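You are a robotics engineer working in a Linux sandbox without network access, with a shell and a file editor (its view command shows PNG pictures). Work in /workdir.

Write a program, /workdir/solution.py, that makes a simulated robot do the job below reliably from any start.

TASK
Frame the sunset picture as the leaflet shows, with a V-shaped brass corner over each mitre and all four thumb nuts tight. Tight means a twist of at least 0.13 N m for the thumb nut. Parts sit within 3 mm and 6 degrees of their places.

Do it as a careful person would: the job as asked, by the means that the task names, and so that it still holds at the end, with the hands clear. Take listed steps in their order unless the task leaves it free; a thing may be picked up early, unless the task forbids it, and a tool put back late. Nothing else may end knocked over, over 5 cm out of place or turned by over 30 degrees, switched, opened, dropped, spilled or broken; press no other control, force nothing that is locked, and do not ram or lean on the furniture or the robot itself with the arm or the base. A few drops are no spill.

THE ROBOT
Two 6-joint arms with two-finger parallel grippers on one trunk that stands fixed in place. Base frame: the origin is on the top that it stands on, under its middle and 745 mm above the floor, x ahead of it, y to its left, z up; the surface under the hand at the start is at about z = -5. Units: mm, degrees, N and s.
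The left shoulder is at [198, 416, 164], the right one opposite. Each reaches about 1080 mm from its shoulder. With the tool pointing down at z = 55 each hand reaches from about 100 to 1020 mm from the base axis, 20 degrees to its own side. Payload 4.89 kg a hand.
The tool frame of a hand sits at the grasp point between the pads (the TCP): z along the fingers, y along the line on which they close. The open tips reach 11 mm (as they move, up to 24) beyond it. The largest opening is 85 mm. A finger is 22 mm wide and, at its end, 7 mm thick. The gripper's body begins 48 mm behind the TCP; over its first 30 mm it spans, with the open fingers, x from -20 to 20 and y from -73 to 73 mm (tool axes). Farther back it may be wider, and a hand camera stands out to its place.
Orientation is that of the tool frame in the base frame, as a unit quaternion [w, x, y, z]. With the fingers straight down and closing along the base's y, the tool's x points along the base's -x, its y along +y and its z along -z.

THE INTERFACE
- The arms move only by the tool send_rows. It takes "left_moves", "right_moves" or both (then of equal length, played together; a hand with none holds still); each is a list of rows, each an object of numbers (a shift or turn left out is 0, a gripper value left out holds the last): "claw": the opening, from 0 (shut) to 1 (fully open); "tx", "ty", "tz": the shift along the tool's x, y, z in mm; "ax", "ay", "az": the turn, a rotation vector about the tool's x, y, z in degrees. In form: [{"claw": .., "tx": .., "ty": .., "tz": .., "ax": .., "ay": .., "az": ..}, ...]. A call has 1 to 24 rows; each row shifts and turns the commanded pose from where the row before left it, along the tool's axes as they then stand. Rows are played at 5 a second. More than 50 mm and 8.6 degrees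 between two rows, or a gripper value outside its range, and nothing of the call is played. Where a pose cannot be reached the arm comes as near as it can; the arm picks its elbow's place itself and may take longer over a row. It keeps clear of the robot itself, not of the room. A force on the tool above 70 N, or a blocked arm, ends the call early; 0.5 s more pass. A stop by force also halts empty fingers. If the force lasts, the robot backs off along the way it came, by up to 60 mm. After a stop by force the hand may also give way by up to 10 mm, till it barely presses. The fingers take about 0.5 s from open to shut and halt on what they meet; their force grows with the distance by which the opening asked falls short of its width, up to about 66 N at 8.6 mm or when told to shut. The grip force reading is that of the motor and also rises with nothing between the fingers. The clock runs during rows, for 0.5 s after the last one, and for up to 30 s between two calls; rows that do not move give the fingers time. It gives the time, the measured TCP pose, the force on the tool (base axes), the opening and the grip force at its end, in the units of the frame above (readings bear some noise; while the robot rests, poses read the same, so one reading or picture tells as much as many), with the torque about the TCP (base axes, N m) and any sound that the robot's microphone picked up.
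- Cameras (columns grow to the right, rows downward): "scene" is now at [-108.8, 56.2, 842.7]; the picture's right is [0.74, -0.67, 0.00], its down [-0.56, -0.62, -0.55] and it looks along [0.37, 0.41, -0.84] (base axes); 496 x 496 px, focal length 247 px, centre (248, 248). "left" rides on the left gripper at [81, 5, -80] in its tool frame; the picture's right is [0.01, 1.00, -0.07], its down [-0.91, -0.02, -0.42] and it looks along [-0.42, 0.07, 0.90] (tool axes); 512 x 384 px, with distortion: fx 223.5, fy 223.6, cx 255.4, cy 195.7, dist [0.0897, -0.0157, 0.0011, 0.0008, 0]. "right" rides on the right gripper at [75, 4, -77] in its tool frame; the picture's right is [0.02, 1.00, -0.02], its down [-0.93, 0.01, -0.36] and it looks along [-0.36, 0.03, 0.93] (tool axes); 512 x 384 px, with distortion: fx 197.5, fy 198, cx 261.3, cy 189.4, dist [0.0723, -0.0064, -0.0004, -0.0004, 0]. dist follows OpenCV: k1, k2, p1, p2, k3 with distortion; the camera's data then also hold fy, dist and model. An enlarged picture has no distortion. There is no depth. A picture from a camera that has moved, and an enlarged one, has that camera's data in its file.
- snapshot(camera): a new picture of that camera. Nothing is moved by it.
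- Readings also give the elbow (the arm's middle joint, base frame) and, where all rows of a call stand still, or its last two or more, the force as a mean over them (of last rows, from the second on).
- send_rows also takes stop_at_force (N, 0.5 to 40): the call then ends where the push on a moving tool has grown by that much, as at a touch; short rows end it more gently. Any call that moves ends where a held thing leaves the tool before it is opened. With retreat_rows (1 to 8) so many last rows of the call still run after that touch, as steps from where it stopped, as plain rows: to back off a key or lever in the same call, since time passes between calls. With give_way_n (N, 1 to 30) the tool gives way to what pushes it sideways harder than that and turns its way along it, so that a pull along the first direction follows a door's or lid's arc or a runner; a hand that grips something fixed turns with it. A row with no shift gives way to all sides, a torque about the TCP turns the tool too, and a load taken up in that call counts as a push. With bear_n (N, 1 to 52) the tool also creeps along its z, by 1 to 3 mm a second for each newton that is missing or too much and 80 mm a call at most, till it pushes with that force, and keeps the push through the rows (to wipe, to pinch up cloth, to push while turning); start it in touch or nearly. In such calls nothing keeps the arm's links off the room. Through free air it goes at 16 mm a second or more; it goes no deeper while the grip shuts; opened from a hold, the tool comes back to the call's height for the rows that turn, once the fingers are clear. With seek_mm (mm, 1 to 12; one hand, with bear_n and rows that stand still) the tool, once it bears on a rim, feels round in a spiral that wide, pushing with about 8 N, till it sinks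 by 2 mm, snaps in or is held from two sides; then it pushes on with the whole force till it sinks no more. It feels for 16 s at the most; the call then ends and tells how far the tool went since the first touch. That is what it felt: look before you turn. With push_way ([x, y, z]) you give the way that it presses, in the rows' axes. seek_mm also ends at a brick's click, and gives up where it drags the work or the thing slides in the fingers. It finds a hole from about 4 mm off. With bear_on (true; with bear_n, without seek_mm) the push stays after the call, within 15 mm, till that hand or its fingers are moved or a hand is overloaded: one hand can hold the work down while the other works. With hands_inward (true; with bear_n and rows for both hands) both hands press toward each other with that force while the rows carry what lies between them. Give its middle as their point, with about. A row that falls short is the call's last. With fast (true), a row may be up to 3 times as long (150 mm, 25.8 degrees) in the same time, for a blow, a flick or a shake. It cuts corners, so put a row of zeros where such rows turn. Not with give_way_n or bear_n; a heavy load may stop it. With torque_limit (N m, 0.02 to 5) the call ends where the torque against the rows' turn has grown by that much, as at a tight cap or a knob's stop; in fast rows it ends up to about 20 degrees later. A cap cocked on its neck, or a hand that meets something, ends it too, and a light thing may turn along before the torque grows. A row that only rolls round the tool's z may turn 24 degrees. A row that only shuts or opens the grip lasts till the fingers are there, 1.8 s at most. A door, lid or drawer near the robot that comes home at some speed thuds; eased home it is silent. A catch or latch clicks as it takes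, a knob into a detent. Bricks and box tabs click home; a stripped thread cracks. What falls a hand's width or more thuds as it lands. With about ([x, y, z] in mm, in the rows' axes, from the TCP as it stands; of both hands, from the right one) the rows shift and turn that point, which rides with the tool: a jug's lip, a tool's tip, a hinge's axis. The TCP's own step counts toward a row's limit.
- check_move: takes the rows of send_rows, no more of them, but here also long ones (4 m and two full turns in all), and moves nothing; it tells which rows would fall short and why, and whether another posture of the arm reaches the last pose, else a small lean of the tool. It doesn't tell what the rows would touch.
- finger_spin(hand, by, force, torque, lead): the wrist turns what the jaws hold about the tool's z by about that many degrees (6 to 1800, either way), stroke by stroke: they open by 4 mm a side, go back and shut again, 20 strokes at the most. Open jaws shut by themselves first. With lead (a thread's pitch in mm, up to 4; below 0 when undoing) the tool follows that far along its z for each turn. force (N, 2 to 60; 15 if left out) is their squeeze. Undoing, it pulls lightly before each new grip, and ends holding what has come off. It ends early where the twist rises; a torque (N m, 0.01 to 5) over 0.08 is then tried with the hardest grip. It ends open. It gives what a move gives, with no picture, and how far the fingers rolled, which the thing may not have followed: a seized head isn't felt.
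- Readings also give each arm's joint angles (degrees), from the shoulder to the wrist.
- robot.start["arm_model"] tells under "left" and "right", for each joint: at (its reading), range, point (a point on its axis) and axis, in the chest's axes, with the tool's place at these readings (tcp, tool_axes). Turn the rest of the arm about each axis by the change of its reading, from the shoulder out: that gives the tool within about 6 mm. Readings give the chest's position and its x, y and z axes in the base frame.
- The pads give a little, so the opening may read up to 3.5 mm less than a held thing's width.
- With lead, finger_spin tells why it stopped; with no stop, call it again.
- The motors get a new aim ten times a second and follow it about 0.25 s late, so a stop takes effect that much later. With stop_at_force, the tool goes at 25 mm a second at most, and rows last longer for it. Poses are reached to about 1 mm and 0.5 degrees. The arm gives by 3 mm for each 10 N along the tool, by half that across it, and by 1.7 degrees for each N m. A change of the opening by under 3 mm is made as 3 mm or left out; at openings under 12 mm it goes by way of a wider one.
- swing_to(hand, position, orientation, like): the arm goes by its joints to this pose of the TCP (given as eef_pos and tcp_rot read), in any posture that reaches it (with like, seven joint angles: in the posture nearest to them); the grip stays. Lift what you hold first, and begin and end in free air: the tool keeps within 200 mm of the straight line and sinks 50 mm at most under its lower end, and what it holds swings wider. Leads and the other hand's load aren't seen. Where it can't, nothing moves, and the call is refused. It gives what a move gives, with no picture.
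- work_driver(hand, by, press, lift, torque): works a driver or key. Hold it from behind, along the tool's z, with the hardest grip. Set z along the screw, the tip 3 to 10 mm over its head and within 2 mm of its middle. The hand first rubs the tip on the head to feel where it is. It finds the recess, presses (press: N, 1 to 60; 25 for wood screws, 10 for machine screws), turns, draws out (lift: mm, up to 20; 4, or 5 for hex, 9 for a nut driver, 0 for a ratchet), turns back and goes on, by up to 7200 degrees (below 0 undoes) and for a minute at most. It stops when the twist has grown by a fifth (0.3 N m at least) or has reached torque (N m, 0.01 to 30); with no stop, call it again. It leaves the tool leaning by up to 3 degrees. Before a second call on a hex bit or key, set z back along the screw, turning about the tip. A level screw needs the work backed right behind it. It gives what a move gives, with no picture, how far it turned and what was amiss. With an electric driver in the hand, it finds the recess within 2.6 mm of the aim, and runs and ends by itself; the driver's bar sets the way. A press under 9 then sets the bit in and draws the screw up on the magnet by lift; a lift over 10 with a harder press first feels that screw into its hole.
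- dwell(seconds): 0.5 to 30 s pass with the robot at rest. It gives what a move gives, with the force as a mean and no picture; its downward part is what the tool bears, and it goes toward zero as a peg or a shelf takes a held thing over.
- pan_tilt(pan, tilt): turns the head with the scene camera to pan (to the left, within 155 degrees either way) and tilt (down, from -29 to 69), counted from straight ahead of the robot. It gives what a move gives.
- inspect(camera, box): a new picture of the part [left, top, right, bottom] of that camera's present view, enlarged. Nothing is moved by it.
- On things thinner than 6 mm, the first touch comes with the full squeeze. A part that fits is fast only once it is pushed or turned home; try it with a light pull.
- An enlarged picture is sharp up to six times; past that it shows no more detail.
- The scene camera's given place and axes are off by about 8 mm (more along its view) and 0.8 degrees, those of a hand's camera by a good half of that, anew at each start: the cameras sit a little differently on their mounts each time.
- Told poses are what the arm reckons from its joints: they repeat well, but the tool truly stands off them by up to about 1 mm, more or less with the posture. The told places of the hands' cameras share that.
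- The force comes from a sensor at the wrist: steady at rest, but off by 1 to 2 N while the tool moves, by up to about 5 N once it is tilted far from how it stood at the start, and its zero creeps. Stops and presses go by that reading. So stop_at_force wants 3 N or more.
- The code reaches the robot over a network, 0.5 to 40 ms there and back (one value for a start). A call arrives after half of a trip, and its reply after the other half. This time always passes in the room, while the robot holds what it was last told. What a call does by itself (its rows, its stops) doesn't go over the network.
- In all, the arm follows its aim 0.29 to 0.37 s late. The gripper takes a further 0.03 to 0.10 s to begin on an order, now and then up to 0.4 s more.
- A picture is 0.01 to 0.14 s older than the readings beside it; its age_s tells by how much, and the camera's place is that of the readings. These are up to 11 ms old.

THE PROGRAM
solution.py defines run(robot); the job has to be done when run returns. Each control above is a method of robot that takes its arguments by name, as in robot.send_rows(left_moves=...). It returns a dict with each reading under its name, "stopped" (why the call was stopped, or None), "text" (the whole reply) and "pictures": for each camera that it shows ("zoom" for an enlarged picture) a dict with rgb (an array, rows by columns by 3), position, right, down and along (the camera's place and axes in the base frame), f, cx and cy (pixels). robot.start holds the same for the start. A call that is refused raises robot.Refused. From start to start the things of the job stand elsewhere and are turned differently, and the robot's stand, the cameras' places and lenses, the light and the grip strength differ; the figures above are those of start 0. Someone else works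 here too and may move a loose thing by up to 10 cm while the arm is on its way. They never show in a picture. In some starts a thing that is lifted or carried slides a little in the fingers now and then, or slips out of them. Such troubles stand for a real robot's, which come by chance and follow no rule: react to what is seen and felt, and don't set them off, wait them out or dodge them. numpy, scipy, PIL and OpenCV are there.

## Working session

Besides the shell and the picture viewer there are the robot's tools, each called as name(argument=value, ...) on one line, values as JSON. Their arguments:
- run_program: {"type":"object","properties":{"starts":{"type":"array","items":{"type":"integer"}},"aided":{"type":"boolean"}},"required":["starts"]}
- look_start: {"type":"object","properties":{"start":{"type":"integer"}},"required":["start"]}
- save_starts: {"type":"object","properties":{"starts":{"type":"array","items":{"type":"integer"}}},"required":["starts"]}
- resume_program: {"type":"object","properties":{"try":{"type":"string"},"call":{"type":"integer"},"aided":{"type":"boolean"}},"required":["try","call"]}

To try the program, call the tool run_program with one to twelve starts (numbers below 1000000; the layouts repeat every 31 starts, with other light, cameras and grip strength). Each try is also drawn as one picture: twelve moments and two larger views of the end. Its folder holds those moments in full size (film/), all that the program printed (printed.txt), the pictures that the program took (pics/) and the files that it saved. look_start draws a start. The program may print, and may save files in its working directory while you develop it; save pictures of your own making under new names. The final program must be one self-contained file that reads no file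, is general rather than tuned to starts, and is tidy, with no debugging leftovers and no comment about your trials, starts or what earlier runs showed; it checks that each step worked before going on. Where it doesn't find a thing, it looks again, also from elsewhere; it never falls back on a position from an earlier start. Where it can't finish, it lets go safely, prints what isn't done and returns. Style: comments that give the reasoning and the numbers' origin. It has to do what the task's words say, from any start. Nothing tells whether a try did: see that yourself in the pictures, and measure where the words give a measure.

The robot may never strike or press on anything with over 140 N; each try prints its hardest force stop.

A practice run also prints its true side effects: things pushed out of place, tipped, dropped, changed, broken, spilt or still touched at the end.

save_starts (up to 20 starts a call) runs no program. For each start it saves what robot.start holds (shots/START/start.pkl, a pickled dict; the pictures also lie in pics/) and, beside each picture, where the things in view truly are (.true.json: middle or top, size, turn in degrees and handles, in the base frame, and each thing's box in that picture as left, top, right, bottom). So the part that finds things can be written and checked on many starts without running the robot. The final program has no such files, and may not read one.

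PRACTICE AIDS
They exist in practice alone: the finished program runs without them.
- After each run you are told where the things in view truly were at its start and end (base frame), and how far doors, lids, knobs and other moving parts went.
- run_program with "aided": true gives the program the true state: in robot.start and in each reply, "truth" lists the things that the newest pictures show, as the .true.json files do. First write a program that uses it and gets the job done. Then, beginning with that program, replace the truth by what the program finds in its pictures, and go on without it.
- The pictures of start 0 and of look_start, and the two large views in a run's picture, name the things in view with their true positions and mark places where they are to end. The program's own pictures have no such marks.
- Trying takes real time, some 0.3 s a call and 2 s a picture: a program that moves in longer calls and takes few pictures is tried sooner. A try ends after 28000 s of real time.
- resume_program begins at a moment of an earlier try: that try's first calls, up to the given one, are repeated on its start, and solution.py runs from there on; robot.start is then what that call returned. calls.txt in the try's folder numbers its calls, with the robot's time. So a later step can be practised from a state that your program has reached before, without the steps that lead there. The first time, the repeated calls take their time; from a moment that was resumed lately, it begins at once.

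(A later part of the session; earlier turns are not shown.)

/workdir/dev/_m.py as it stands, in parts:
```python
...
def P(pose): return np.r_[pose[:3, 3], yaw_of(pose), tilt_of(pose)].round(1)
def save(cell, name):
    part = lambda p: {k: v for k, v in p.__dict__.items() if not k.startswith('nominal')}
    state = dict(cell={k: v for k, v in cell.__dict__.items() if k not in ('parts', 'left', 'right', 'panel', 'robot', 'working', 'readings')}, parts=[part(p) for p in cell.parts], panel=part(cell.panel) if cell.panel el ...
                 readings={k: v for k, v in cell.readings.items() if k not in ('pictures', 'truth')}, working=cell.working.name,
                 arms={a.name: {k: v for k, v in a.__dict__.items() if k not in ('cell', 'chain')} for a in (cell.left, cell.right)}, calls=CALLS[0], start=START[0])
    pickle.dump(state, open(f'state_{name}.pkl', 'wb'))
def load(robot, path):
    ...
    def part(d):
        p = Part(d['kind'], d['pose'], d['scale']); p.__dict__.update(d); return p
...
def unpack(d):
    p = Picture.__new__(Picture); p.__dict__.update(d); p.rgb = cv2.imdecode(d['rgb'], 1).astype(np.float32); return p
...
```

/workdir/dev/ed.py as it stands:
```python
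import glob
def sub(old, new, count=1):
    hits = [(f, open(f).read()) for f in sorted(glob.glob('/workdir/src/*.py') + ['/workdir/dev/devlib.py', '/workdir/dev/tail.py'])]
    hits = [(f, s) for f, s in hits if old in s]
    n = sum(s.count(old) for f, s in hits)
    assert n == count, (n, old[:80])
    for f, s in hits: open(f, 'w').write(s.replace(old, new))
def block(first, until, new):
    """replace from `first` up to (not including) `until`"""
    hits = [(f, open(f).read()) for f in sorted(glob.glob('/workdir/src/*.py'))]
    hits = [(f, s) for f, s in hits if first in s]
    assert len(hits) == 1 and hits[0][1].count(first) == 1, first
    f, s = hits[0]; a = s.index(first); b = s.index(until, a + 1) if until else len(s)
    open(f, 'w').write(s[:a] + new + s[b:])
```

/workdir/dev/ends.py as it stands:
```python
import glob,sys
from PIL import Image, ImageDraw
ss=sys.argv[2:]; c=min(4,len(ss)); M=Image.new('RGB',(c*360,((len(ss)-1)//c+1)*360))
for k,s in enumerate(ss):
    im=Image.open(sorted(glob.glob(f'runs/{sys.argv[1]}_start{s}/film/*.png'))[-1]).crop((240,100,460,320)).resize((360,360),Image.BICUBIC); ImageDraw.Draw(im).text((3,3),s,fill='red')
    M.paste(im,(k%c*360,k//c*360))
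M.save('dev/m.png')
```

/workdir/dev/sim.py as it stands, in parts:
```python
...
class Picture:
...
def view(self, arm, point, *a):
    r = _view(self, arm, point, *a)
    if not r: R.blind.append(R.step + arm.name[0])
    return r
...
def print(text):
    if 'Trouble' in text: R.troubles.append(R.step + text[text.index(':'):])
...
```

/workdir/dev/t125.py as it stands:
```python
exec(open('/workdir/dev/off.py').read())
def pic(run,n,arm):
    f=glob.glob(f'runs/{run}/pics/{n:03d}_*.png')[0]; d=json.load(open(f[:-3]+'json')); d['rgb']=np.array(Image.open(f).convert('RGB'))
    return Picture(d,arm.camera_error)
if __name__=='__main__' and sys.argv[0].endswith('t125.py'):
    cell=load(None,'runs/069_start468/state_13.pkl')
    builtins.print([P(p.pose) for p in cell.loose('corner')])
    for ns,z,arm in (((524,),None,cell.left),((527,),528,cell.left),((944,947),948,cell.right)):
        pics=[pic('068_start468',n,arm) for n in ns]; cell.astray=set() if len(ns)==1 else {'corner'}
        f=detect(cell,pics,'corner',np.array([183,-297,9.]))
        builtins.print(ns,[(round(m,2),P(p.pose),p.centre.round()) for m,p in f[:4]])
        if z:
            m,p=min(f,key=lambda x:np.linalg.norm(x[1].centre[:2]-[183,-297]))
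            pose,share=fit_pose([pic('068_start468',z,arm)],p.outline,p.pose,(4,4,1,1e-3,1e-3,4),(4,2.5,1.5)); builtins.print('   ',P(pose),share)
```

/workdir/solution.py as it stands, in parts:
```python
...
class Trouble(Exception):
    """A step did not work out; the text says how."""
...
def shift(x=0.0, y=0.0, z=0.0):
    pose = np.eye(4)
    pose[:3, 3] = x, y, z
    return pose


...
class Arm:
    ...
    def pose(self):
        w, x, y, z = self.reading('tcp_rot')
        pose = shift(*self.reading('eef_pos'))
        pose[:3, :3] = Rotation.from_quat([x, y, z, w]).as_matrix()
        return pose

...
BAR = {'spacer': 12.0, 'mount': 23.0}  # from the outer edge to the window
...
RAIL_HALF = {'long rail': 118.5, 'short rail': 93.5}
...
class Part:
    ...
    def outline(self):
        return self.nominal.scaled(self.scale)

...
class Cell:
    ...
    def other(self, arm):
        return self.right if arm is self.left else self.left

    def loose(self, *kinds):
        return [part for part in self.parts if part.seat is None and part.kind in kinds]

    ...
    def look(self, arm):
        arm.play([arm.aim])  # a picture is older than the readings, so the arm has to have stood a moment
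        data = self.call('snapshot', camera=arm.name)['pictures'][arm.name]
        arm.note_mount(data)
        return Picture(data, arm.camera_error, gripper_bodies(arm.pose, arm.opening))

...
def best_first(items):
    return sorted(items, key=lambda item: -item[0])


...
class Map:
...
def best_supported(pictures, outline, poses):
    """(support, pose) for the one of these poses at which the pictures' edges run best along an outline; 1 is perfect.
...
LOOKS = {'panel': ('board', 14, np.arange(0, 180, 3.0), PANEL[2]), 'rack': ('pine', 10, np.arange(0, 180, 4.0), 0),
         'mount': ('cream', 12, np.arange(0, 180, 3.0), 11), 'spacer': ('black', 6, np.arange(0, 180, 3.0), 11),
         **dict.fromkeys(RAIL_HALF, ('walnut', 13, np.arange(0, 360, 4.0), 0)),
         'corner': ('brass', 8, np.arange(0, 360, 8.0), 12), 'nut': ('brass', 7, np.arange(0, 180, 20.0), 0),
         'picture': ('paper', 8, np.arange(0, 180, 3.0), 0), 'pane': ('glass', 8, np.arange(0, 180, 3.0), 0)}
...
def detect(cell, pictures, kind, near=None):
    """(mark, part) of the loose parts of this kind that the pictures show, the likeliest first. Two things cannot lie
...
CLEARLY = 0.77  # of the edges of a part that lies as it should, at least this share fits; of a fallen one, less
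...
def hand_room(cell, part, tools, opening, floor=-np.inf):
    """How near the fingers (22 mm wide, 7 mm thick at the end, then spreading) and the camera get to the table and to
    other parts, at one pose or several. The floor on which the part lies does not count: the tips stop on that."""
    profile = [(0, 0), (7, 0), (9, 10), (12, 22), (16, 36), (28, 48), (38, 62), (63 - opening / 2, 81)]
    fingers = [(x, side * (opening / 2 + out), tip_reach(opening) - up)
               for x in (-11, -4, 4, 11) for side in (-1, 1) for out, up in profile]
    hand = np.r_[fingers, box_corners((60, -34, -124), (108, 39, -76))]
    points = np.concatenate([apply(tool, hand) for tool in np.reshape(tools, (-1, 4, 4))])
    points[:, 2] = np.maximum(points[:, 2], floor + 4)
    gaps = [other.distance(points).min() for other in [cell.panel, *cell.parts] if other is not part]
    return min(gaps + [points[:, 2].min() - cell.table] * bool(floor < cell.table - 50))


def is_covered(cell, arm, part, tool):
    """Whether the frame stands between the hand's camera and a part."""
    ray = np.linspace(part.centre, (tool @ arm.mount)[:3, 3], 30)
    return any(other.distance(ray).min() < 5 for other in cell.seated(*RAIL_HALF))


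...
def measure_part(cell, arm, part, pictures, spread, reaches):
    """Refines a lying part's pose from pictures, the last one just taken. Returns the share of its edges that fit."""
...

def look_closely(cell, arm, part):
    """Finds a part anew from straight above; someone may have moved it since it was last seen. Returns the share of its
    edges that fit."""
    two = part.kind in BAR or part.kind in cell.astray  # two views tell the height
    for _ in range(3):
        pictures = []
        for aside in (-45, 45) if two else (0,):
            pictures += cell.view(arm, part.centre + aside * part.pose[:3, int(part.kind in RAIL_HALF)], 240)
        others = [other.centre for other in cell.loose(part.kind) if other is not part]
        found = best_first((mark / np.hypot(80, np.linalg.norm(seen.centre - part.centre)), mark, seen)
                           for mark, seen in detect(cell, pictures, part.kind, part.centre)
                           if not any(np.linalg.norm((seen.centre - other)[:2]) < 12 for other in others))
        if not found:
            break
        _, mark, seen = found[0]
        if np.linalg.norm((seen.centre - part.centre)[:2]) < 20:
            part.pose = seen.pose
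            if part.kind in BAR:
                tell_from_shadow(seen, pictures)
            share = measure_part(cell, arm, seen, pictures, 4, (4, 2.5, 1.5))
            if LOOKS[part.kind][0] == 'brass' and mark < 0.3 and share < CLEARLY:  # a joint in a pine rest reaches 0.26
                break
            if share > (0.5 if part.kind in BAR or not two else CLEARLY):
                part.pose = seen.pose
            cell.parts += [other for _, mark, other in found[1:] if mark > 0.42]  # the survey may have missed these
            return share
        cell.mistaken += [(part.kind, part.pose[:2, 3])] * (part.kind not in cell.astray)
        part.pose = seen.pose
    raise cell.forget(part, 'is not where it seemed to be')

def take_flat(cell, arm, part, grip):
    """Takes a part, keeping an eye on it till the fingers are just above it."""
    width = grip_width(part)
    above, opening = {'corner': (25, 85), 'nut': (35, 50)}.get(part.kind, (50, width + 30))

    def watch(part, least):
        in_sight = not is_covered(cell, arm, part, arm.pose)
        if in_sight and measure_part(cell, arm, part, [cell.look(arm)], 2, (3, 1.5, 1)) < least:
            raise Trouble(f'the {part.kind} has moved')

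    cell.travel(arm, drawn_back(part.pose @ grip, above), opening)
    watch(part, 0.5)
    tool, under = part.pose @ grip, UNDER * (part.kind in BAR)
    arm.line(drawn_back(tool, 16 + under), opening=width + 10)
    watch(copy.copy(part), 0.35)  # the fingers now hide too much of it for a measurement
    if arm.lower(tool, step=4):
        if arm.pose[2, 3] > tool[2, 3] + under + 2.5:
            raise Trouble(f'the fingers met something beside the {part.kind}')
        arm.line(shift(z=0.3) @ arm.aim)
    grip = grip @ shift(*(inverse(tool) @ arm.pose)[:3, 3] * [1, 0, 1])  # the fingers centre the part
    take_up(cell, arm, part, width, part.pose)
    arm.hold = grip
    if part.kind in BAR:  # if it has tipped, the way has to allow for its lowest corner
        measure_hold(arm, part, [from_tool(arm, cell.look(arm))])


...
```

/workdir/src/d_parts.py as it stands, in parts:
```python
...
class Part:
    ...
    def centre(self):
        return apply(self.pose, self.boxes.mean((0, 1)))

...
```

```bash
cd /workdir && cat > /tmp/e.py <<'E'
exec(open('/workdir/dev/ed.py').read())
sub("""    profile = [(0, 0), (7, 0), (9, 10), (12, 22), (16, 36), (28, 48), (38, 62), (63 - opening / 2, 81)]
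""", """    profile = [(7, 0), (9, 10), (12, 22), (16, 36), (28, 48), (38, 62), (63 - opening / 2, 81)]
    profile += [(0, up) for up in (0, 10, 20, 30)]  # the pads too, or a corner of the frame could stand between them
""")
sub("""        pictures = []
        for aside in (-45, 45) if two else (0,):
            pictures += cell.view(arm, part.centre + aside * part.pose[:3, int(part.kind in RAIL_HALF)], 240)
        others = [other.centre for other in cell.loose(part.kind) if other is not part]
        found = best_first((mark / np.hypot(80, np.linalg.norm(seen.centre - part.centre)), mark, seen)
                           for mark, seen in detect(cell, pictures, part.kind, part.centre)
                           if not any(np.linalg.norm((seen.centre - other)[:2]) < 12 for other in others))
        if not found:
            break
""", """        pictures, found = sightings(cell, arm, part, two)
        if brass and not two and not (found and found[0][1] > 0.3):  # a glare may hide it from straight above
            pictures, found = sightings(cell, arm, part, True)
        if not found:
            break
""")
sub("""def look_closely(cell, arm, part):
""", '''def sightings(cell, arm, part, two):
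    """One picture or two of a part's place, and (rank, mark, part) of what may be that part there, the likeliest first."""
    pictures = []
    for aside in (-45, 45) if two else (0,):
        pictures += cell.view(arm, part.centre + aside * part.pose[:3, int(part.kind in RAIL_HALF)], 240)
    others = [other.centre for other in cell.loose(part.kind) if other is not part]
    return pictures, best_first((mark / np.hypot(80, np.linalg.norm(seen.centre - part.centre)), mark, seen)
                                for mark, seen in detect(cell, pictures, part.kind, part.centre)
                                if not any(np.linalg.norm((seen.centre - other)[:2]) < 12 for other in others))


def look_closely(cell, arm, part):
'''.replace("of what may be that part there, the likeliest first", "of what may be that part, the likeliest first"))
sub("""    two = part.kind in BAR or part.kind in cell.astray  # two views tell the height
""", """    two = part.kind in BAR or part.kind in cell.astray  # two views tell the height
    brass = LOOKS[part.kind][0] == 'brass'
""")
sub("if LOOKS[part.kind][0] == 'brass' and mark < 0.3 and share < CLEARLY:", "if brass and mark < 0.3 and share < CLEARLY:")
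sub("""def take_flat(cell, arm, part, grip):
""", '''def has_slid(picture, part):
    """A card or a rail that was pushed along its own edges still fits most of them, so the places along these are
    compared. Where it has not moved, the bars of its rest make another place look up to 1.5 times as good."""
    others = [part.pose @ shift(*step * way) for way in np.eye(3)[:2] for step in np.r_[-100:-7, 8:101]]
    here, elsewhere = (best_supported([picture], part.outline[::2], poses)[0] for poses in ([part.pose], others))
    return elsewhere > 1.7 * here


def take_flat(cell, arm, part, grip):
''')
sub("""    def watch(part, least):
        in_sight = not is_covered(cell, arm, part, arm.pose)
        if in_sight and measure_part(cell, arm, part, [cell.look(arm)], 2, (3, 1.5, 1)) < least:
            raise Trouble(f'the {part.kind} has moved')
""", """    def watch(part, least, lengthwise=False):
        if not is_covered(cell, arm, part, arm.pose):
            picture = cell.look(arm)
            share = measure_part(cell, arm, part, [picture], 2, (3, 1.5, 1))
            if share < least or lengthwise and has_slid(picture, part):
                raise Trouble(f'the {part.kind} has moved')
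""")
sub("""    watch(part, 0.5)
""", """    watch(part, 0.5, lengthwise=part.kind in (*BAR, *RAIL_HALF) and cell.attempt < 3)
""")
E
python3 /tmp/e.py && python3 dev/final.py && cp solution.py old/final_v4.py && diff old/final_v3.py solution.py | head -90; (timeout 170 python3 dev/sim.py 3 2>&1 | tail -5 > /tmp/s3 & timeout 170 python3 dev/sim.py 0 2>&1 | tail -5 > /tmp/s0; wait); cut -c1-300 /tmp/s3 /tmp/s0; cmp solution.py old/final_v4.py
```

```text
lines 2885 long 0
unused top []
unused attr set() []
shadows in shift {'z'}
shadows in lying {'z'}
shadows in __init__ {'z'}
shadows in pose {'z'}
shadows in polygon {'z'}
shadows in circle {'z'}
shadows in leaflet_distance {'z'}
shadows in refine_upright {'z'}
shadows in slide_frame {'z'}
shadows in solids_of {'z'}
shadows in resting {'z'}
2049c2049,2050
<     profile = [(0, 0), (7, 0), (9, 10), (12, 22), (16, 36), (28, 48), (38, 62), (63 - opening / 2, 81)]
---
>     profile = [(7, 0), (9, 10), (12, 22), (16, 36), (28, 48), (38, 62), (63 - opening / 2, 81)]
>     profile += [(0, up) for up in (0, 10, 20, 30)]  # the pads too, or a corner of the frame could stand between them
2142a2144,2154
> def sightings(cell, arm, part, two):
>     """One picture or two of a part's place, and (rank, mark, part) of what may be that part, the likeliest first."""
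>     pictures = []
>     for aside in (-45, 45) if two else (0,):
>         pictures += cell.view(arm, part.centre + aside * part.pose[:3, int(part.kind in RAIL_HALF)], 240)
>     others = [other.centre for other in cell.loose(part.kind) if other is not part]
>     return pictures, best_first((mark / np.hypot(80, np.linalg.norm(seen.centre - part.centre)), mark, seen)
>                                 for mark, seen in detect(cell, pictures, part.kind, part.centre)
>                                 if not any(np.linalg.norm((seen.centre - other)[:2]) < 12 for other in others))
> 
> 
2146a2159
>     brass = LOOKS[part.kind][0] == 'brass'
2148,2154c2161,2163
<         pictures = []
<         for aside in (-45, 45) if two else (0,):
<             pictures += cell.view(arm, part.centre + aside * part.pose[:3, int(part.kind in RAIL_HALF)], 240)
<         others = [other.centre for other in cell.loose(part.kind) if other is not part]
<         found = best_first((mark / np.hypot(80, np.linalg.norm(seen.centre - part.centre)), mark, seen)
<                            for mark, seen in detect(cell, pictures, part.kind, part.centre)
<                            if not any(np.linalg.norm((seen.centre - other)[:2]) < 12 for other in others))
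---
>         pictures, found = sightings(cell, arm, part, two)
>         if brass and not two and not (found and found[0][1] > 0.3):  # a glare may hide it from straight above
>             pictures, found = sightings(cell, arm, part, True)
2163c2172
<             if LOOKS[part.kind][0] == 'brass' and mark < 0.3 and share < CLEARLY:  # a joint in a pine rest reaches 0.26
---
>             if brass and mark < 0.3 and share < CLEARLY:  # a joint in a pine rest reaches 0.26
2173a2183,2190
> def has_slid(picture, part):
>     """A card or a rail that was pushed along its own edges still fits most of them, so the places along these are
>     compared. Where it has not moved, the bars of its rest make another place look up to 1.5 times as good."""
>     others = [part.pose @ shift(*step * way) for way in np.eye(3)[:2] for step in np.r_[-100:-7, 8:101]]
>     here, elsewhere = (best_supported([picture], part.outline[::2], poses)[0] for poses in ([part.pose], others))
>     return elsewhere > 1.7 * here
> 
> 
2179,2182c2196,2201
<     def watch(part, least):
<         in_sight = not is_covered(cell, arm, part, arm.pose)
<         if in_sight and measure_part(cell, arm, part, [cell.look(arm)], 2, (3, 1.5, 1)) < least:
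<             raise Trouble(f'the {part.kind} has moved')
---
>     def watch(part, least, lengthwise=False):
>         if not is_covered(cell, arm, part, arm.pose):
>             picture = cell.look(arm)
>             share = measure_part(cell, arm, part, [picture], 2, (3, 1.5, 1))
>             if share < least or lengthwise and has_slid(picture, part):
>                 raise Trouble(f'the {part.kind} has moved')
2185c2204
<     watch(part, 0.5)
---
>     watch(part, 0.5, lengthwise=part.kind in (*BAR, *RAIL_HALF) and cell.attempt < 3)
3 6s 140 leaflet=101@2 sheet=42@end arm=77@1 ll ['17']    ["4: 'Picture' object has no attribute 'grain'.", 'FAILED']
0 2s 93 leaflet=125@2 sheet=189@4 arm=140@0.17 ll ['16']    ["4: 'Picture' object has no attribute 'grain'.", 'FAILED']
```

```bash
cd /workdir && grep -n "look_closely\|take_flat\|measure_part\|def look\|Cell.look\|detect" dev/sim.py | cut -c1-200; cat > dev/t128.py <<'E'
exec(open('/workdir/dev/off.py').read())
# look_closely and has_slid on recorded pictures
def pic(run,n,arm):
    f=glob.glob(f'runs/{run}/pics/{n:03d}_*.png')[0]; d=json.load(open(f[:-3]+'json')); d['rgb']=np.array(Image.open(f).convert('RGB'))
    return Picture(d,arm.camera_error)
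cell=load(None,'runs/069_start468/state_13.pkl'); cell.astray=set()
part=min(cell.loose('corner'),key=lambda p:np.linalg.norm(p.centre[:2]-[183,-297]))
q=[pic('068_start468',524,cell.left),pic('068_start468',944,cell.right),pic('068_start468',947,cell.right)]
cell.view=lambda *a:[q.pop(0)]
cell.enlarge=lambda *a:pic('068_start468',948,cell.right)
builtins.print(P(part.pose)); builtins.print(look_closely(cell,cell.right,part),P(part.pose),len(q))
for x in pickle.load(open('runs/069_start458/fits.pkl','rb'))['fits']:
    if x['call'] in (145,205) and tuple(x['reaches'])==(3,1.5,1):
        builtins.print(x['call'],has_slid(unpack(x['pictures'][0]),Part('spacer',x['result'][0],load(None,'runs/069_start458/state_4.pkl').scale)))
E
timeout 100 python3 dev/t128.py 2>&1 | tail -8
```

```text
32:Cell.overview = Cell.look = lambda self, arm: Picture(); Cell.enlarge = lambda *a: Picture(); Cell.arm_bodies = lambda *a: []
59:def look_at_picture(cell, arm):
[ 170.2 -281.9    6.2   97.7    0. ]
0.0 [ 164.4 -281.3    6.2   97.4    0. ] 0
145 True
205 False
```

```bash
cd /workdir; sed -i '32a has_slid = lambda *a: False' dev/sim.py && (timeout 100 python3 dev/sim.py 3 12 2>&1 | tail -5 > /tmp/s3 & timeout 100 python3 dev/sim.py 0 6 2>&1 | tail -5 > /tmp/s0; wait); cut -c1-300 /tmp/s3 /tmp/s0; timeout 60 python3 dev/t125.py | cut -c1-400; ls runs/068_start468/pics | grep '^9[45]' | tr '\n' ' '; cmp solution.py old/final_v4.py
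```

```text
3 24s 483 leaflet=32@5 sheet=77@1 arm=77@1 llllllllllllll3 ['17', '17']    
12 11s 429 leaflet=34@19 sheet=191@4 arm=185@0.14 llllllllllllll ['-10', '-25']    
0 76s 435 leaflet=51@16 sheet=178@4 arm=140@0.17 lllll1l1llllllll ['16', '16'] slide   
[array([ 332.6, -283.1,    6.2,  100.5,    0. ]), array([ 247.4, -285. ,    6.2,  105.7,    0. ]), array([ 170.2, -281.9,    6.2,   97.7,    0. ])]
(524,) []
(527,) [(np.float64(0.64), array([ 243. , -285. ,    6.2,  104.7,    0. ]), array([ 253., -291.,    8.])), (np.float64(0.13), array([ 412.5, -275.3,    6.2,    8. ,    0. ]), array([ 405., -285.,    8.])), (np.float64(0.11), array([ 357.1, -509.8,    6.2,   46.6,    0. ]), array([ 357., -522.,    8.])), (np.float64(0.1), array([ 151.3, -281.4,    6.2,   95.3,    0. ]), array([ 161., -289.,    8.])
    [ 154.  -283.7    5.9   97.4    0. ] 0.4342105263157895
(944, 947) [(np.float64(0.47), array([ 165. , -283. ,    6.2,   98.1,    0. ]), array([ 175., -290.,    8.])), (np.float64(0.15), array([ 172. , -297.1,   31.4,   98.8,    0. ]), array([ 182., -304.,   33.])), (np.float64(0.09), array([ 162.8, -308. ,   -5.4, -176.7,    0. ]), array([ 171., -299.,   -3.])), (np.float64(0.08), array([ 313. , -519.8,   31.4,  137.4,    0. ]), array([ 325., -519.,   
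    [ 172.  -297.1   31.4   98.8    0. ] 0.0
941_right.json 941_right.png 944_right.json 944_right.png 947_right.json 947_right.png 948_zoom.json 948_zoom.png 
```

```bash
cd /workdir && cmp solution.py old/final_v4.py && cp -r src old/src_v4; pgrep -af "sim.py|t12" 
```

```text
(no output)
```

run_program(starts=[474,475,476,496,499])

```text
start 474: the program ran to its end; ended at 1601 s after 979 calls; force stops 0; side effects: none; picture: runs/070_start474/film.png
truly, at the start (base frame, mm): frame back panel middle [257.0, 62.0, 20.0], turned -177.0 degrees; sunset picture middle [297.0, 529.0, 74.0], turned -180.0 degrees; black spacer middle [446.0, 399.0, 10.0], turned 70.0 degrees; cream window mount middle [269.0, 394.0, 9.0], turned 91.0 degrees; long frame rail middle [279.0, -177.0, 7.0], turned 179.0 degrees; short frame rail middle [317.0, -223.0, 7.0], turned -2.0 degrees; long frame rail middle [386.0, -84.0, 7.0], turned 20.0 degrees; short frame rail middle [33.0, -190.0, 7.0], turned -121.0 degrees; brass corner middle [257.0, -281.0, 10.0], turned -105.0 degrees; brass corner middle [337.0, -293.0, 10.0], turned -86.0 degrees; brass corner middle [417.0, -298.0, 10.0], turned 91.0 degrees; brass corner middle [494.0, -302.0, 10.0], turned 109.0 degrees; thumb nut middle [486.0, 36.0, 3.0], turned -165.0 degrees; framing leaflet middle [614.0, 27.0, 132.0], turned -89.0 degrees; corner rest middle [378.0, -300.0, 3.0], turned -96.0 degrees
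truly, at the end (base frame, mm): frame back panel middle [258.0, 68.0, 20.0], turned -179.0 degrees; sunset picture middle [258.0, 68.0, 11.0], turned -179.0 degrees; cream window mount middle [258.0, 68.0, 19.0], turned 1.0 degrees; clear pane middle [258.0, 69.0, 22.0], turned 1.0 degrees; long frame rail middle [260.0, -10.0, 20.0], turned 1.0 degrees; short frame rail middle [360.0, 70.0, 20.0], turned 91.0 degrees; long frame rail middle [257.0, 146.0, 20.0], turned -179.0 degrees; short frame rail middle [156.0, 66.0, 20.0], turned -89.0 degrees; brass corner middle [177.0, 9.0, 32.0], turned 2.0 degrees; brass corner middle [341.0, 13.0, 32.0], turned 91.0 degrees; brass corner middle [339.0, 127.0, 32.0], turned -179.0 degrees; brass corner middle [175.0, 124.0, 32.0], turned -89.0 degrees; thumb nut middle [355.0, 145.0, 41.0], turned -137.0 degrees; thumb nut middle [161.0, -9.0, 41.0], turned 66.0 degrees; thumb nut middle [358.0, -4.0, 41.0], turned 31.0 degrees
Done: finding the kit.
Done: measuring the right camera.
Done: the picture.
Done: finding the pane.
Done: the spacer.
Done: the window mount.
Done: the pane.
Done: a long rail.
Done: a long rail.
Trouble with a short rail: the left arm: stopped in row 10 (left hand): the held thing left the tool; the commanded pose is now the measured one.
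Done: a short rail.
Trouble with a short rail: the left arm: stopped in row 9 (left hand): the held thing left the tool; the commanded pose is now the measured one.
Done: a short rail.
Done: bringing the studs within reach.
Done: a brass corner.
Done: a brass corner.
Done: a brass corner.
Done: a brass corner.
Done: a thumb nut.
Done: a thumb nut.
Done: a thumb nut.
Done: a thumb nut.
Done: taking the hands clear.

start 475: the program ran to its end; ended at 1395 s after 849 calls; force stops 0; side effects: none; picture: runs/070_start475/film.png
truly, at the start (base frame, mm): frame back panel middle [284.0, 9.0, 23.0], turned -90.0 degrees; sunset picture middle [264.0, 431.0, 76.0], turned 2.0 degrees; black spacer middle [291.0, 292.0, 14.0], turned -93.0 degrees; cream window mount middle [466.0, 284.0, 13.0], turned -93.0 degrees; long frame rail middle [305.0, -145.0, 10.0], turned 10.0 degrees; short frame rail middle [39.0, -266.0, 10.0], turned -170.0 degrees; long frame rail middle [275.0, -314.0, 10.0], turned 7.0 degrees; short frame rail middle [291.0, -227.0, 10.0], turned 4.0 degrees; brass corner middle [233.0, -386.0, 13.0], turned 62.0 degrees; brass corner middle [307.0, -408.0, 13.0], turned 92.0 degrees; brass corner middle [378.0, -438.0, 13.0], turned 92.0 degrees; brass corner middle [450.0, -475.0, 13.0], turned -109.0 degrees; thumb nut middle [433.0, 95.0, 6.0], turned 12.0 degrees; thumb nut middle [436.0, -43.0, 6.0], turned -72.0 degrees; framing leaflet middle [591.0, -41.0, 129.0], turned -87.0 degrees; corner rest middle [343.0, -431.0, 5.0], turned -112.0 degrees
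truly, at the end (base frame, mm): frame back panel middle [285.0, 7.0, 23.0], turned -90.0 degrees; sunset picture middle [284.0, 8.0, 14.0], turned -90.0 degrees; cream window mount middle [285.0, 8.0, 21.0], turned -90.0 degrees; clear pane middle [285.0, 8.0, 24.0], turned -90.0 degrees; long frame rail middle [208.0, 7.0, 23.0], turned -90.0 degrees; short frame rail middle [284.0, 108.0, 23.0], turned -180.0 degrees; long frame rail middle [362.0, 8.0, 23.0], turned 90.0 degrees; short frame rail middle [285.0, -93.0, 23.0], turned 0.0 degrees; brass corner middle [342.0, -73.0, 35.0], turned 89.0 degrees; brass corner middle [342.0, 88.0, 35.0], turned -180.0 degrees; brass corner middle [228.0, -73.0, 35.0], turned 0.0 degrees; brass corner middle [227.0, 88.0, 35.0], turned -90.0 degrees; thumb nut middle [358.0, 105.0, 43.0], turned 138.0 degrees; thumb nut middle [359.0, -90.0, 43.0], turned -28.0 degrees; thumb nut middle [211.0, 105.0, 43.0], turned -14.0 degrees; thumb nut middle [211.0, -90.0, 43.0], turned 69.0 degrees
truly, parts that move: door lever turns from 0 (shut) to 40 (open) degrees: -0 at the start, -0 to -0 on the way, -0 at the end
Done: finding the kit.
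Done: measuring the right camera.
Done: the picture.
Done: finding the pane.
Done: the spacer.
Done: the window mount.
Done: the pane.
Done: a long rail.
Done: a long rail.
Done: a short rail.
Done: a short rail.
Done: bringing the studs within reach.
Done: a brass corner.
Done: a brass corner.
Done: a brass corner.
Done: a brass corner.
Done: a thumb nut.
Done: a thumb nut.
Done: a thumb nut.
Done: a thumb nut.
Done: taking the hands clear.

start 476: the program ran to its end; ended at 1272 s after 825 calls; force stops 0; side effects: none; picture: runs/070_start476/film.png
truly, at the start (base frame, mm): frame back panel middle [319.0, 588.0, 17.0], turned -14.0 degrees; sunset picture middle [410.0, 991.0, 73.0], turned -6.0 degrees; black spacer middle [389.0, 831.0, 1.0], turned -99.0 degrees; cream window mount middle [551.0, 841.0, 5.0], turned -96.0 degrees; clear pane middle [415.0, 1035.0, 73.0], turned -6.0 degrees; long frame rail middle [293.0, 426.0, 4.0], turned 8.0 degrees; short frame rail middle [309.0, 300.0, 4.0], turned -23.0 degrees; long frame rail middle [369.0, 347.0, 4.0], turned -16.0 degrees; short frame rail middle [69.0, 215.0, 4.0], turned 100.0 degrees; brass corner middle [285.0, 204.0, 7.0], turned 80.0 degrees; brass corner middle [365.0, 178.0, 7.0], turned -122.0 degrees; brass corner middle [449.0, 158.0, 7.0], turned -82.0 degrees; brass corner middle [535.0, 135.0, 7.0], turned -113.0 degrees; thumb nut middle [508.0, 598.0, -1.0], turned 131.0 degrees; thumb nut middle [435.0, 235.0, -1.0], turned -160.0 degrees; folded orange t-shirt middle [320.0, -99.0, 22.0]
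truly, at the end (base frame, mm): frame back panel middle [285.0, 655.0, 17.0], turned -36.0 degrees; sunset picture middle [285.0, 655.0, 8.0], turned -36.0 degrees; cream window mount middle [285.0, 656.0, 15.0], turned 144.0 degrees; clear pane middle [284.0, 655.0, 18.0], turned -36.0 degrees; long frame rail middle [237.0, 589.0, 17.0], turned -36.0 degrees; short frame rail middle [371.0, 593.0, 17.0], turned 54.0 degrees; brass corner middle [318.0, 556.0, 30.0], turned 54.0 degrees; brass corner middle [390.0, 654.0, 30.0], turned 144.0 degrees; thumb nut middle [322.0, 532.0, 38.0], turned 139.0 degrees
truly, parts that move: light switch rocker turns from -7 (shut) to 7 (open) degrees: 7 at the start, 7 to 7 on the way, 7 at the end
Done: finding the kit.
Done: measuring the right camera.
Done: the picture.
Done: finding the pane.
Done: the spacer.
Done: the window mount.
Done: the pane.
Done: a long rail.
Done: a long rail.
Done: a short rail.
Done: a short rail.
Done: bringing the studs within reach.
Done: a brass corner.
Done: a brass corner.
Done: a brass corner.
Done: a brass corner.
Done: a thumb nut.
Done: a thumb nut.
Done: a thumb nut.
Done: a thumb nut.
Done: taking the hands clear.

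start 496: the program ran to its end; ended at 1715 s after 1085 calls; force stops 0; side effects: none; picture: runs/070_start496/film.png
truly, at the start (base frame, mm): frame back panel middle [211.0, 660.0, 21.0], turned 88.0 degrees; sunset picture middle [259.0, 1066.0, 80.0], turned -178.0 degrees; black spacer middle [193.0, 929.0, 4.0], turned -80.0 degrees; cream window mount middle [367.0, 912.0, 9.0], turned -83.0 degrees; clear pane middle [257.0, 1113.0, 80.0], turned -178.0 degrees; long frame rail middle [310.0, 315.0, 7.0], turned -177.0 degrees; short frame rail middle [282.0, 366.0, 7.0], turned 6.0 degrees; long frame rail middle [316.0, 440.0, 7.0], turned 14.0 degrees; short frame rail middle [269.0, 488.0, 7.0], turned -174.0 degrees; brass corner middle [245.0, 212.0, 10.0], turned -75.0 degrees; brass corner middle [319.0, 231.0, 10.0], turned -74.0 degrees; brass corner middle [393.0, 258.0, 10.0], turned 91.0 degrees; brass corner middle [471.0, 276.0, 10.0], turned 104.0 degrees; thumb nut middle [356.0, 709.0, 2.0], turned -148.0 degrees; thumb nut middle [340.0, 595.0, 2.0], turned -86.0 degrees; thumb nut middle [377.0, 777.0, 2.0], turned -45.0 degrees
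truly, at the end (base frame, mm): frame back panel middle [202.0, 728.0, 21.0], turned 65.0 degrees; sunset picture middle [203.0, 728.0, 11.0], turned -115.0 degrees; cream window mount middle [203.0, 728.0, 19.0], turned 65.0 degrees; clear pane middle [202.0, 728.0, 23.0], turned 65.0 degrees; long frame rail middle [125.0, 765.0, 21.0], turned -115.0 degrees; short frame rail middle [156.0, 627.0, 21.0], turned -25.0 degrees; long frame rail middle [280.0, 691.0, 21.0], turned 65.0 degrees; short frame rail middle [250.0, 829.0, 21.0], turned 154.0 degrees; brass corner middle [222.0, 620.0, 34.0], turned 65.0 degrees; brass corner middle [107.0, 673.0, 34.0], turned -25.0 degrees; brass corner middle [183.0, 837.0, 34.0], turned -115.0 degrees; brass corner middle [298.0, 783.0, 34.0], turned 155.0 degrees; thumb nut middle [231.0, 595.0, 44.0], turned -41.0 degrees; thumb nut middle [82.0, 665.0, 44.0], turned -57.0 degrees; thumb nut middle [323.0, 791.0, 44.0], turned 70.0 degrees; thumb nut middle [174.0, 861.0, 44.0], turned 93.0 degrees
truly, parts that move: light switch rocker turns from -7 (shut) to 7 (open) degrees: 7 at the start, 7 to 7 on the way, 7 at the end
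Done: finding the kit.
Done: measuring the right camera.
Done: the picture.
Done: finding the pane.
Done: the spacer.
Trouble with the window mount: the left arm: stopped in row 5 (left hand): the held thing left the tool; the commanded pose is now the measured one.
Trouble with the window mount: the left arm: stopped in row 10 (left hand): the held thing left the tool; the commanded pose is now the measured one.
Done: the window mount.
Done: the pane.
Done: a long rail.
Trouble with a long rail: the long rail does not go down.
Done: a long rail.
Trouble with a short rail: the short rail has shifted in the fingers.
Done: a short rail.
Done: a short rail.
Done: bringing the studs within reach.
Done: a brass corner.
Done: a brass corner.
Done: a brass corner.
Done: a brass corner.
Trouble with a thumb nut: the left arm: stopped in row 5 (left hand): the held thing left the tool; the commanded pose is now the measured one.
Done: a thumb nut.
Done: a thumb nut.
Done: a thumb nut.
Done: a thumb nut.
Done: taking the hands clear.

start 499: the program ran to its end; ended at 1331 s after 836 calls; force stops 0; side effects: none; picture: runs/070_start499/film.png
truly, at the start (base frame, mm): frame back panel middle [268.0, 107.0, 18.0], turned -90.0 degrees; sunset picture middle [293.0, 548.0, 73.0], turned 2.0 degrees; black spacer middle [307.0, 415.0, 6.0], turned -79.0 degrees; cream window mount middle [497.0, 419.0, 7.0], turned -95.0 degrees; clear pane middle [291.0, 591.0, 73.0], turned 2.0 degrees; long frame rail middle [350.0, -46.0, 5.0], turned 3.0 degrees; short frame rail middle [334.0, -182.0, 5.0], turned -6.0 degrees; long frame rail middle [360.0, -96.0, 5.0], turned 1.0 degrees; short frame rail middle [113.0, -76.0, 5.0], turned -85.0 degrees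; brass corner middle [190.0, -298.0, 9.0], turned -82.0 degrees; brass corner middle [269.0, -297.0, 9.0], turned -74.0 degrees; brass corner middle [352.0, -296.0, 9.0], turned -77.0 degrees; brass corner middle [445.0, -297.0, 9.0], turned -90.0 degrees; thumb nut middle [471.0, 67.0, 1.0], turned 93.0 degrees; thumb nut middle [392.0, 195.0, 1.0], turned -40.0 degrees; thumb nut middle [397.0, 57.0, 1.0], turned -128.0 degrees
truly, at the end (base frame, mm): frame back panel middle [262.0, 106.0, 18.0], turned -93.0 degrees; sunset picture middle [262.0, 107.0, 9.0], turned -93.0 degrees; cream window mount middle [262.0, 106.0, 17.0], turned -93.0 degrees; clear pane middle [262.0, 106.0, 20.0], turned -93.0 degrees; long frame rail middle [183.0, 110.0, 18.0], turned -93.0 degrees; short frame rail middle [257.0, 4.0, 18.0], turned -3.0 degrees; long frame rail middle [341.0, 102.0, 18.0], turned 87.0 degrees; short frame rail middle [268.0, 209.0, 18.0], turned 177.0 degrees; brass corner middle [316.0, 21.0, 30.0], turned 87.0 degrees; brass corner middle [325.0, 186.0, 30.0], turned 177.0 degrees; brass corner middle [208.0, 192.0, 30.0], turned -93.0 degrees; brass corner middle [199.0, 27.0, 30.0], turned -3.0 degrees; thumb nut middle [192.0, 210.0, 39.0], turned -64.0 degrees; thumb nut middle [181.0, 11.0, 39.0], turned 13.0 degrees; thumb nut middle [332.0, 3.0, 39.0], turned -58.0 degrees
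Done: finding the kit.
Done: measuring the right camera.
Done: the picture.
Done: finding the pane.
Done: the spacer.
Done: the window mount.
Done: the pane.
Done: a long rail.
Done: a long rail.
Done: a short rail.
Done: a short rail.
Done: bringing the studs within reach.
Done: a brass corner.
Done: a brass corner.
Done: a brass corner.
Done: a brass corner.
Done: a thumb nut.
Done: a thumb nut.
Done: a thumb nut.
Done: a thumb nut.
Done: taking the hands clear.
```

```bash
cd /workdir && python3 dev/ends.py 070 474 475 476 496 499
```

```text
(no output)
```

View /workdir/dev/m.png

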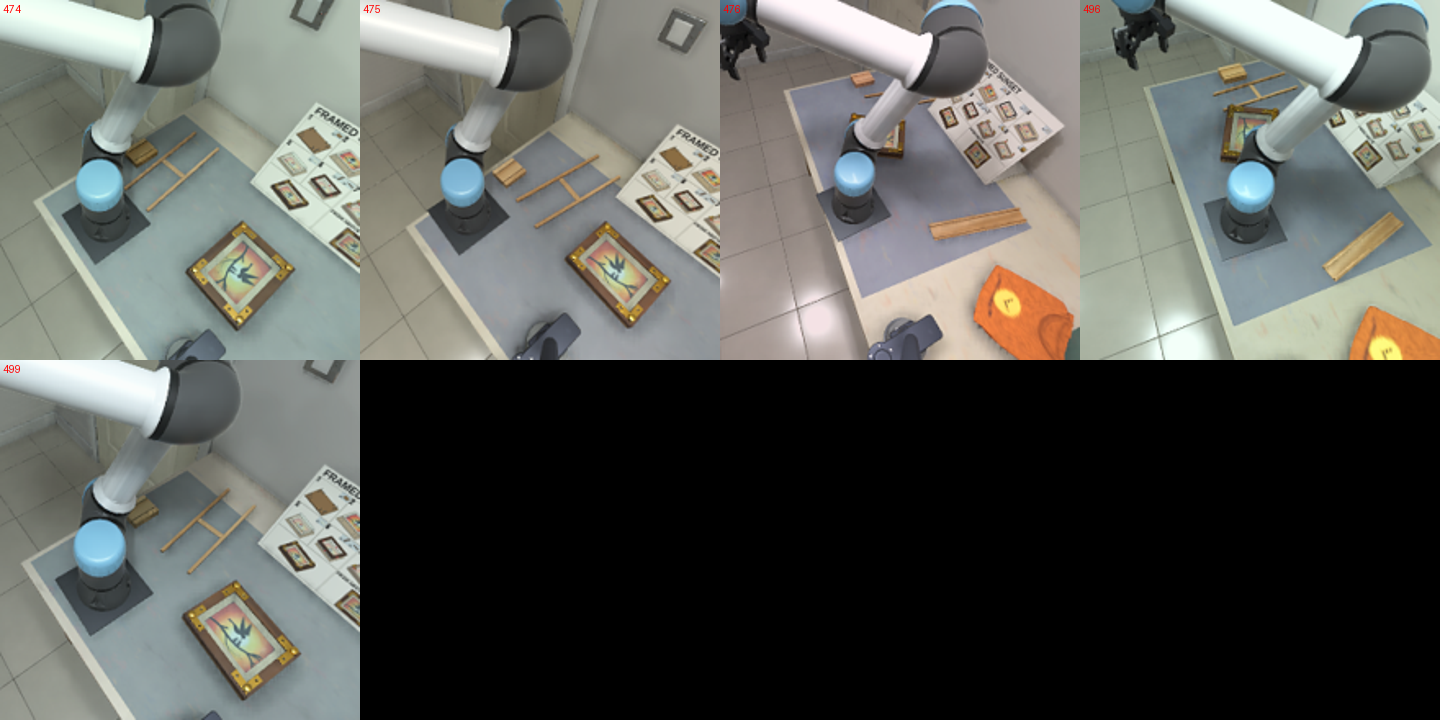

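```bash
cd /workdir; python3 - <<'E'
import glob
from PIL import Image
M=Image.new('RGB',(1536,768))
for r,s in enumerate((476,496)):
    fs=sorted(glob.glob(f'runs/070_start{s}/pics/*_left.png'),key=lambda f:int(f.split('/')[-1].split('_')[0]))[-3:]
    print(fs)
    for c,f in enumerate(fs): M.paste(Image.open(f).convert('RGB'),(512*c,384*r))
M.save('dev/m.png')
E
```

```text
['runs/070_start476/pics/805_left.png', 'runs/070_start476/pics/812_left.png', 'runs/070_start476/pics/816_left.png']
['runs/070_start496/pics/1055_left.png', 'runs/070_start496/pics/1062_left.png', 'runs/070_start496/pics/1066_left.png']
```

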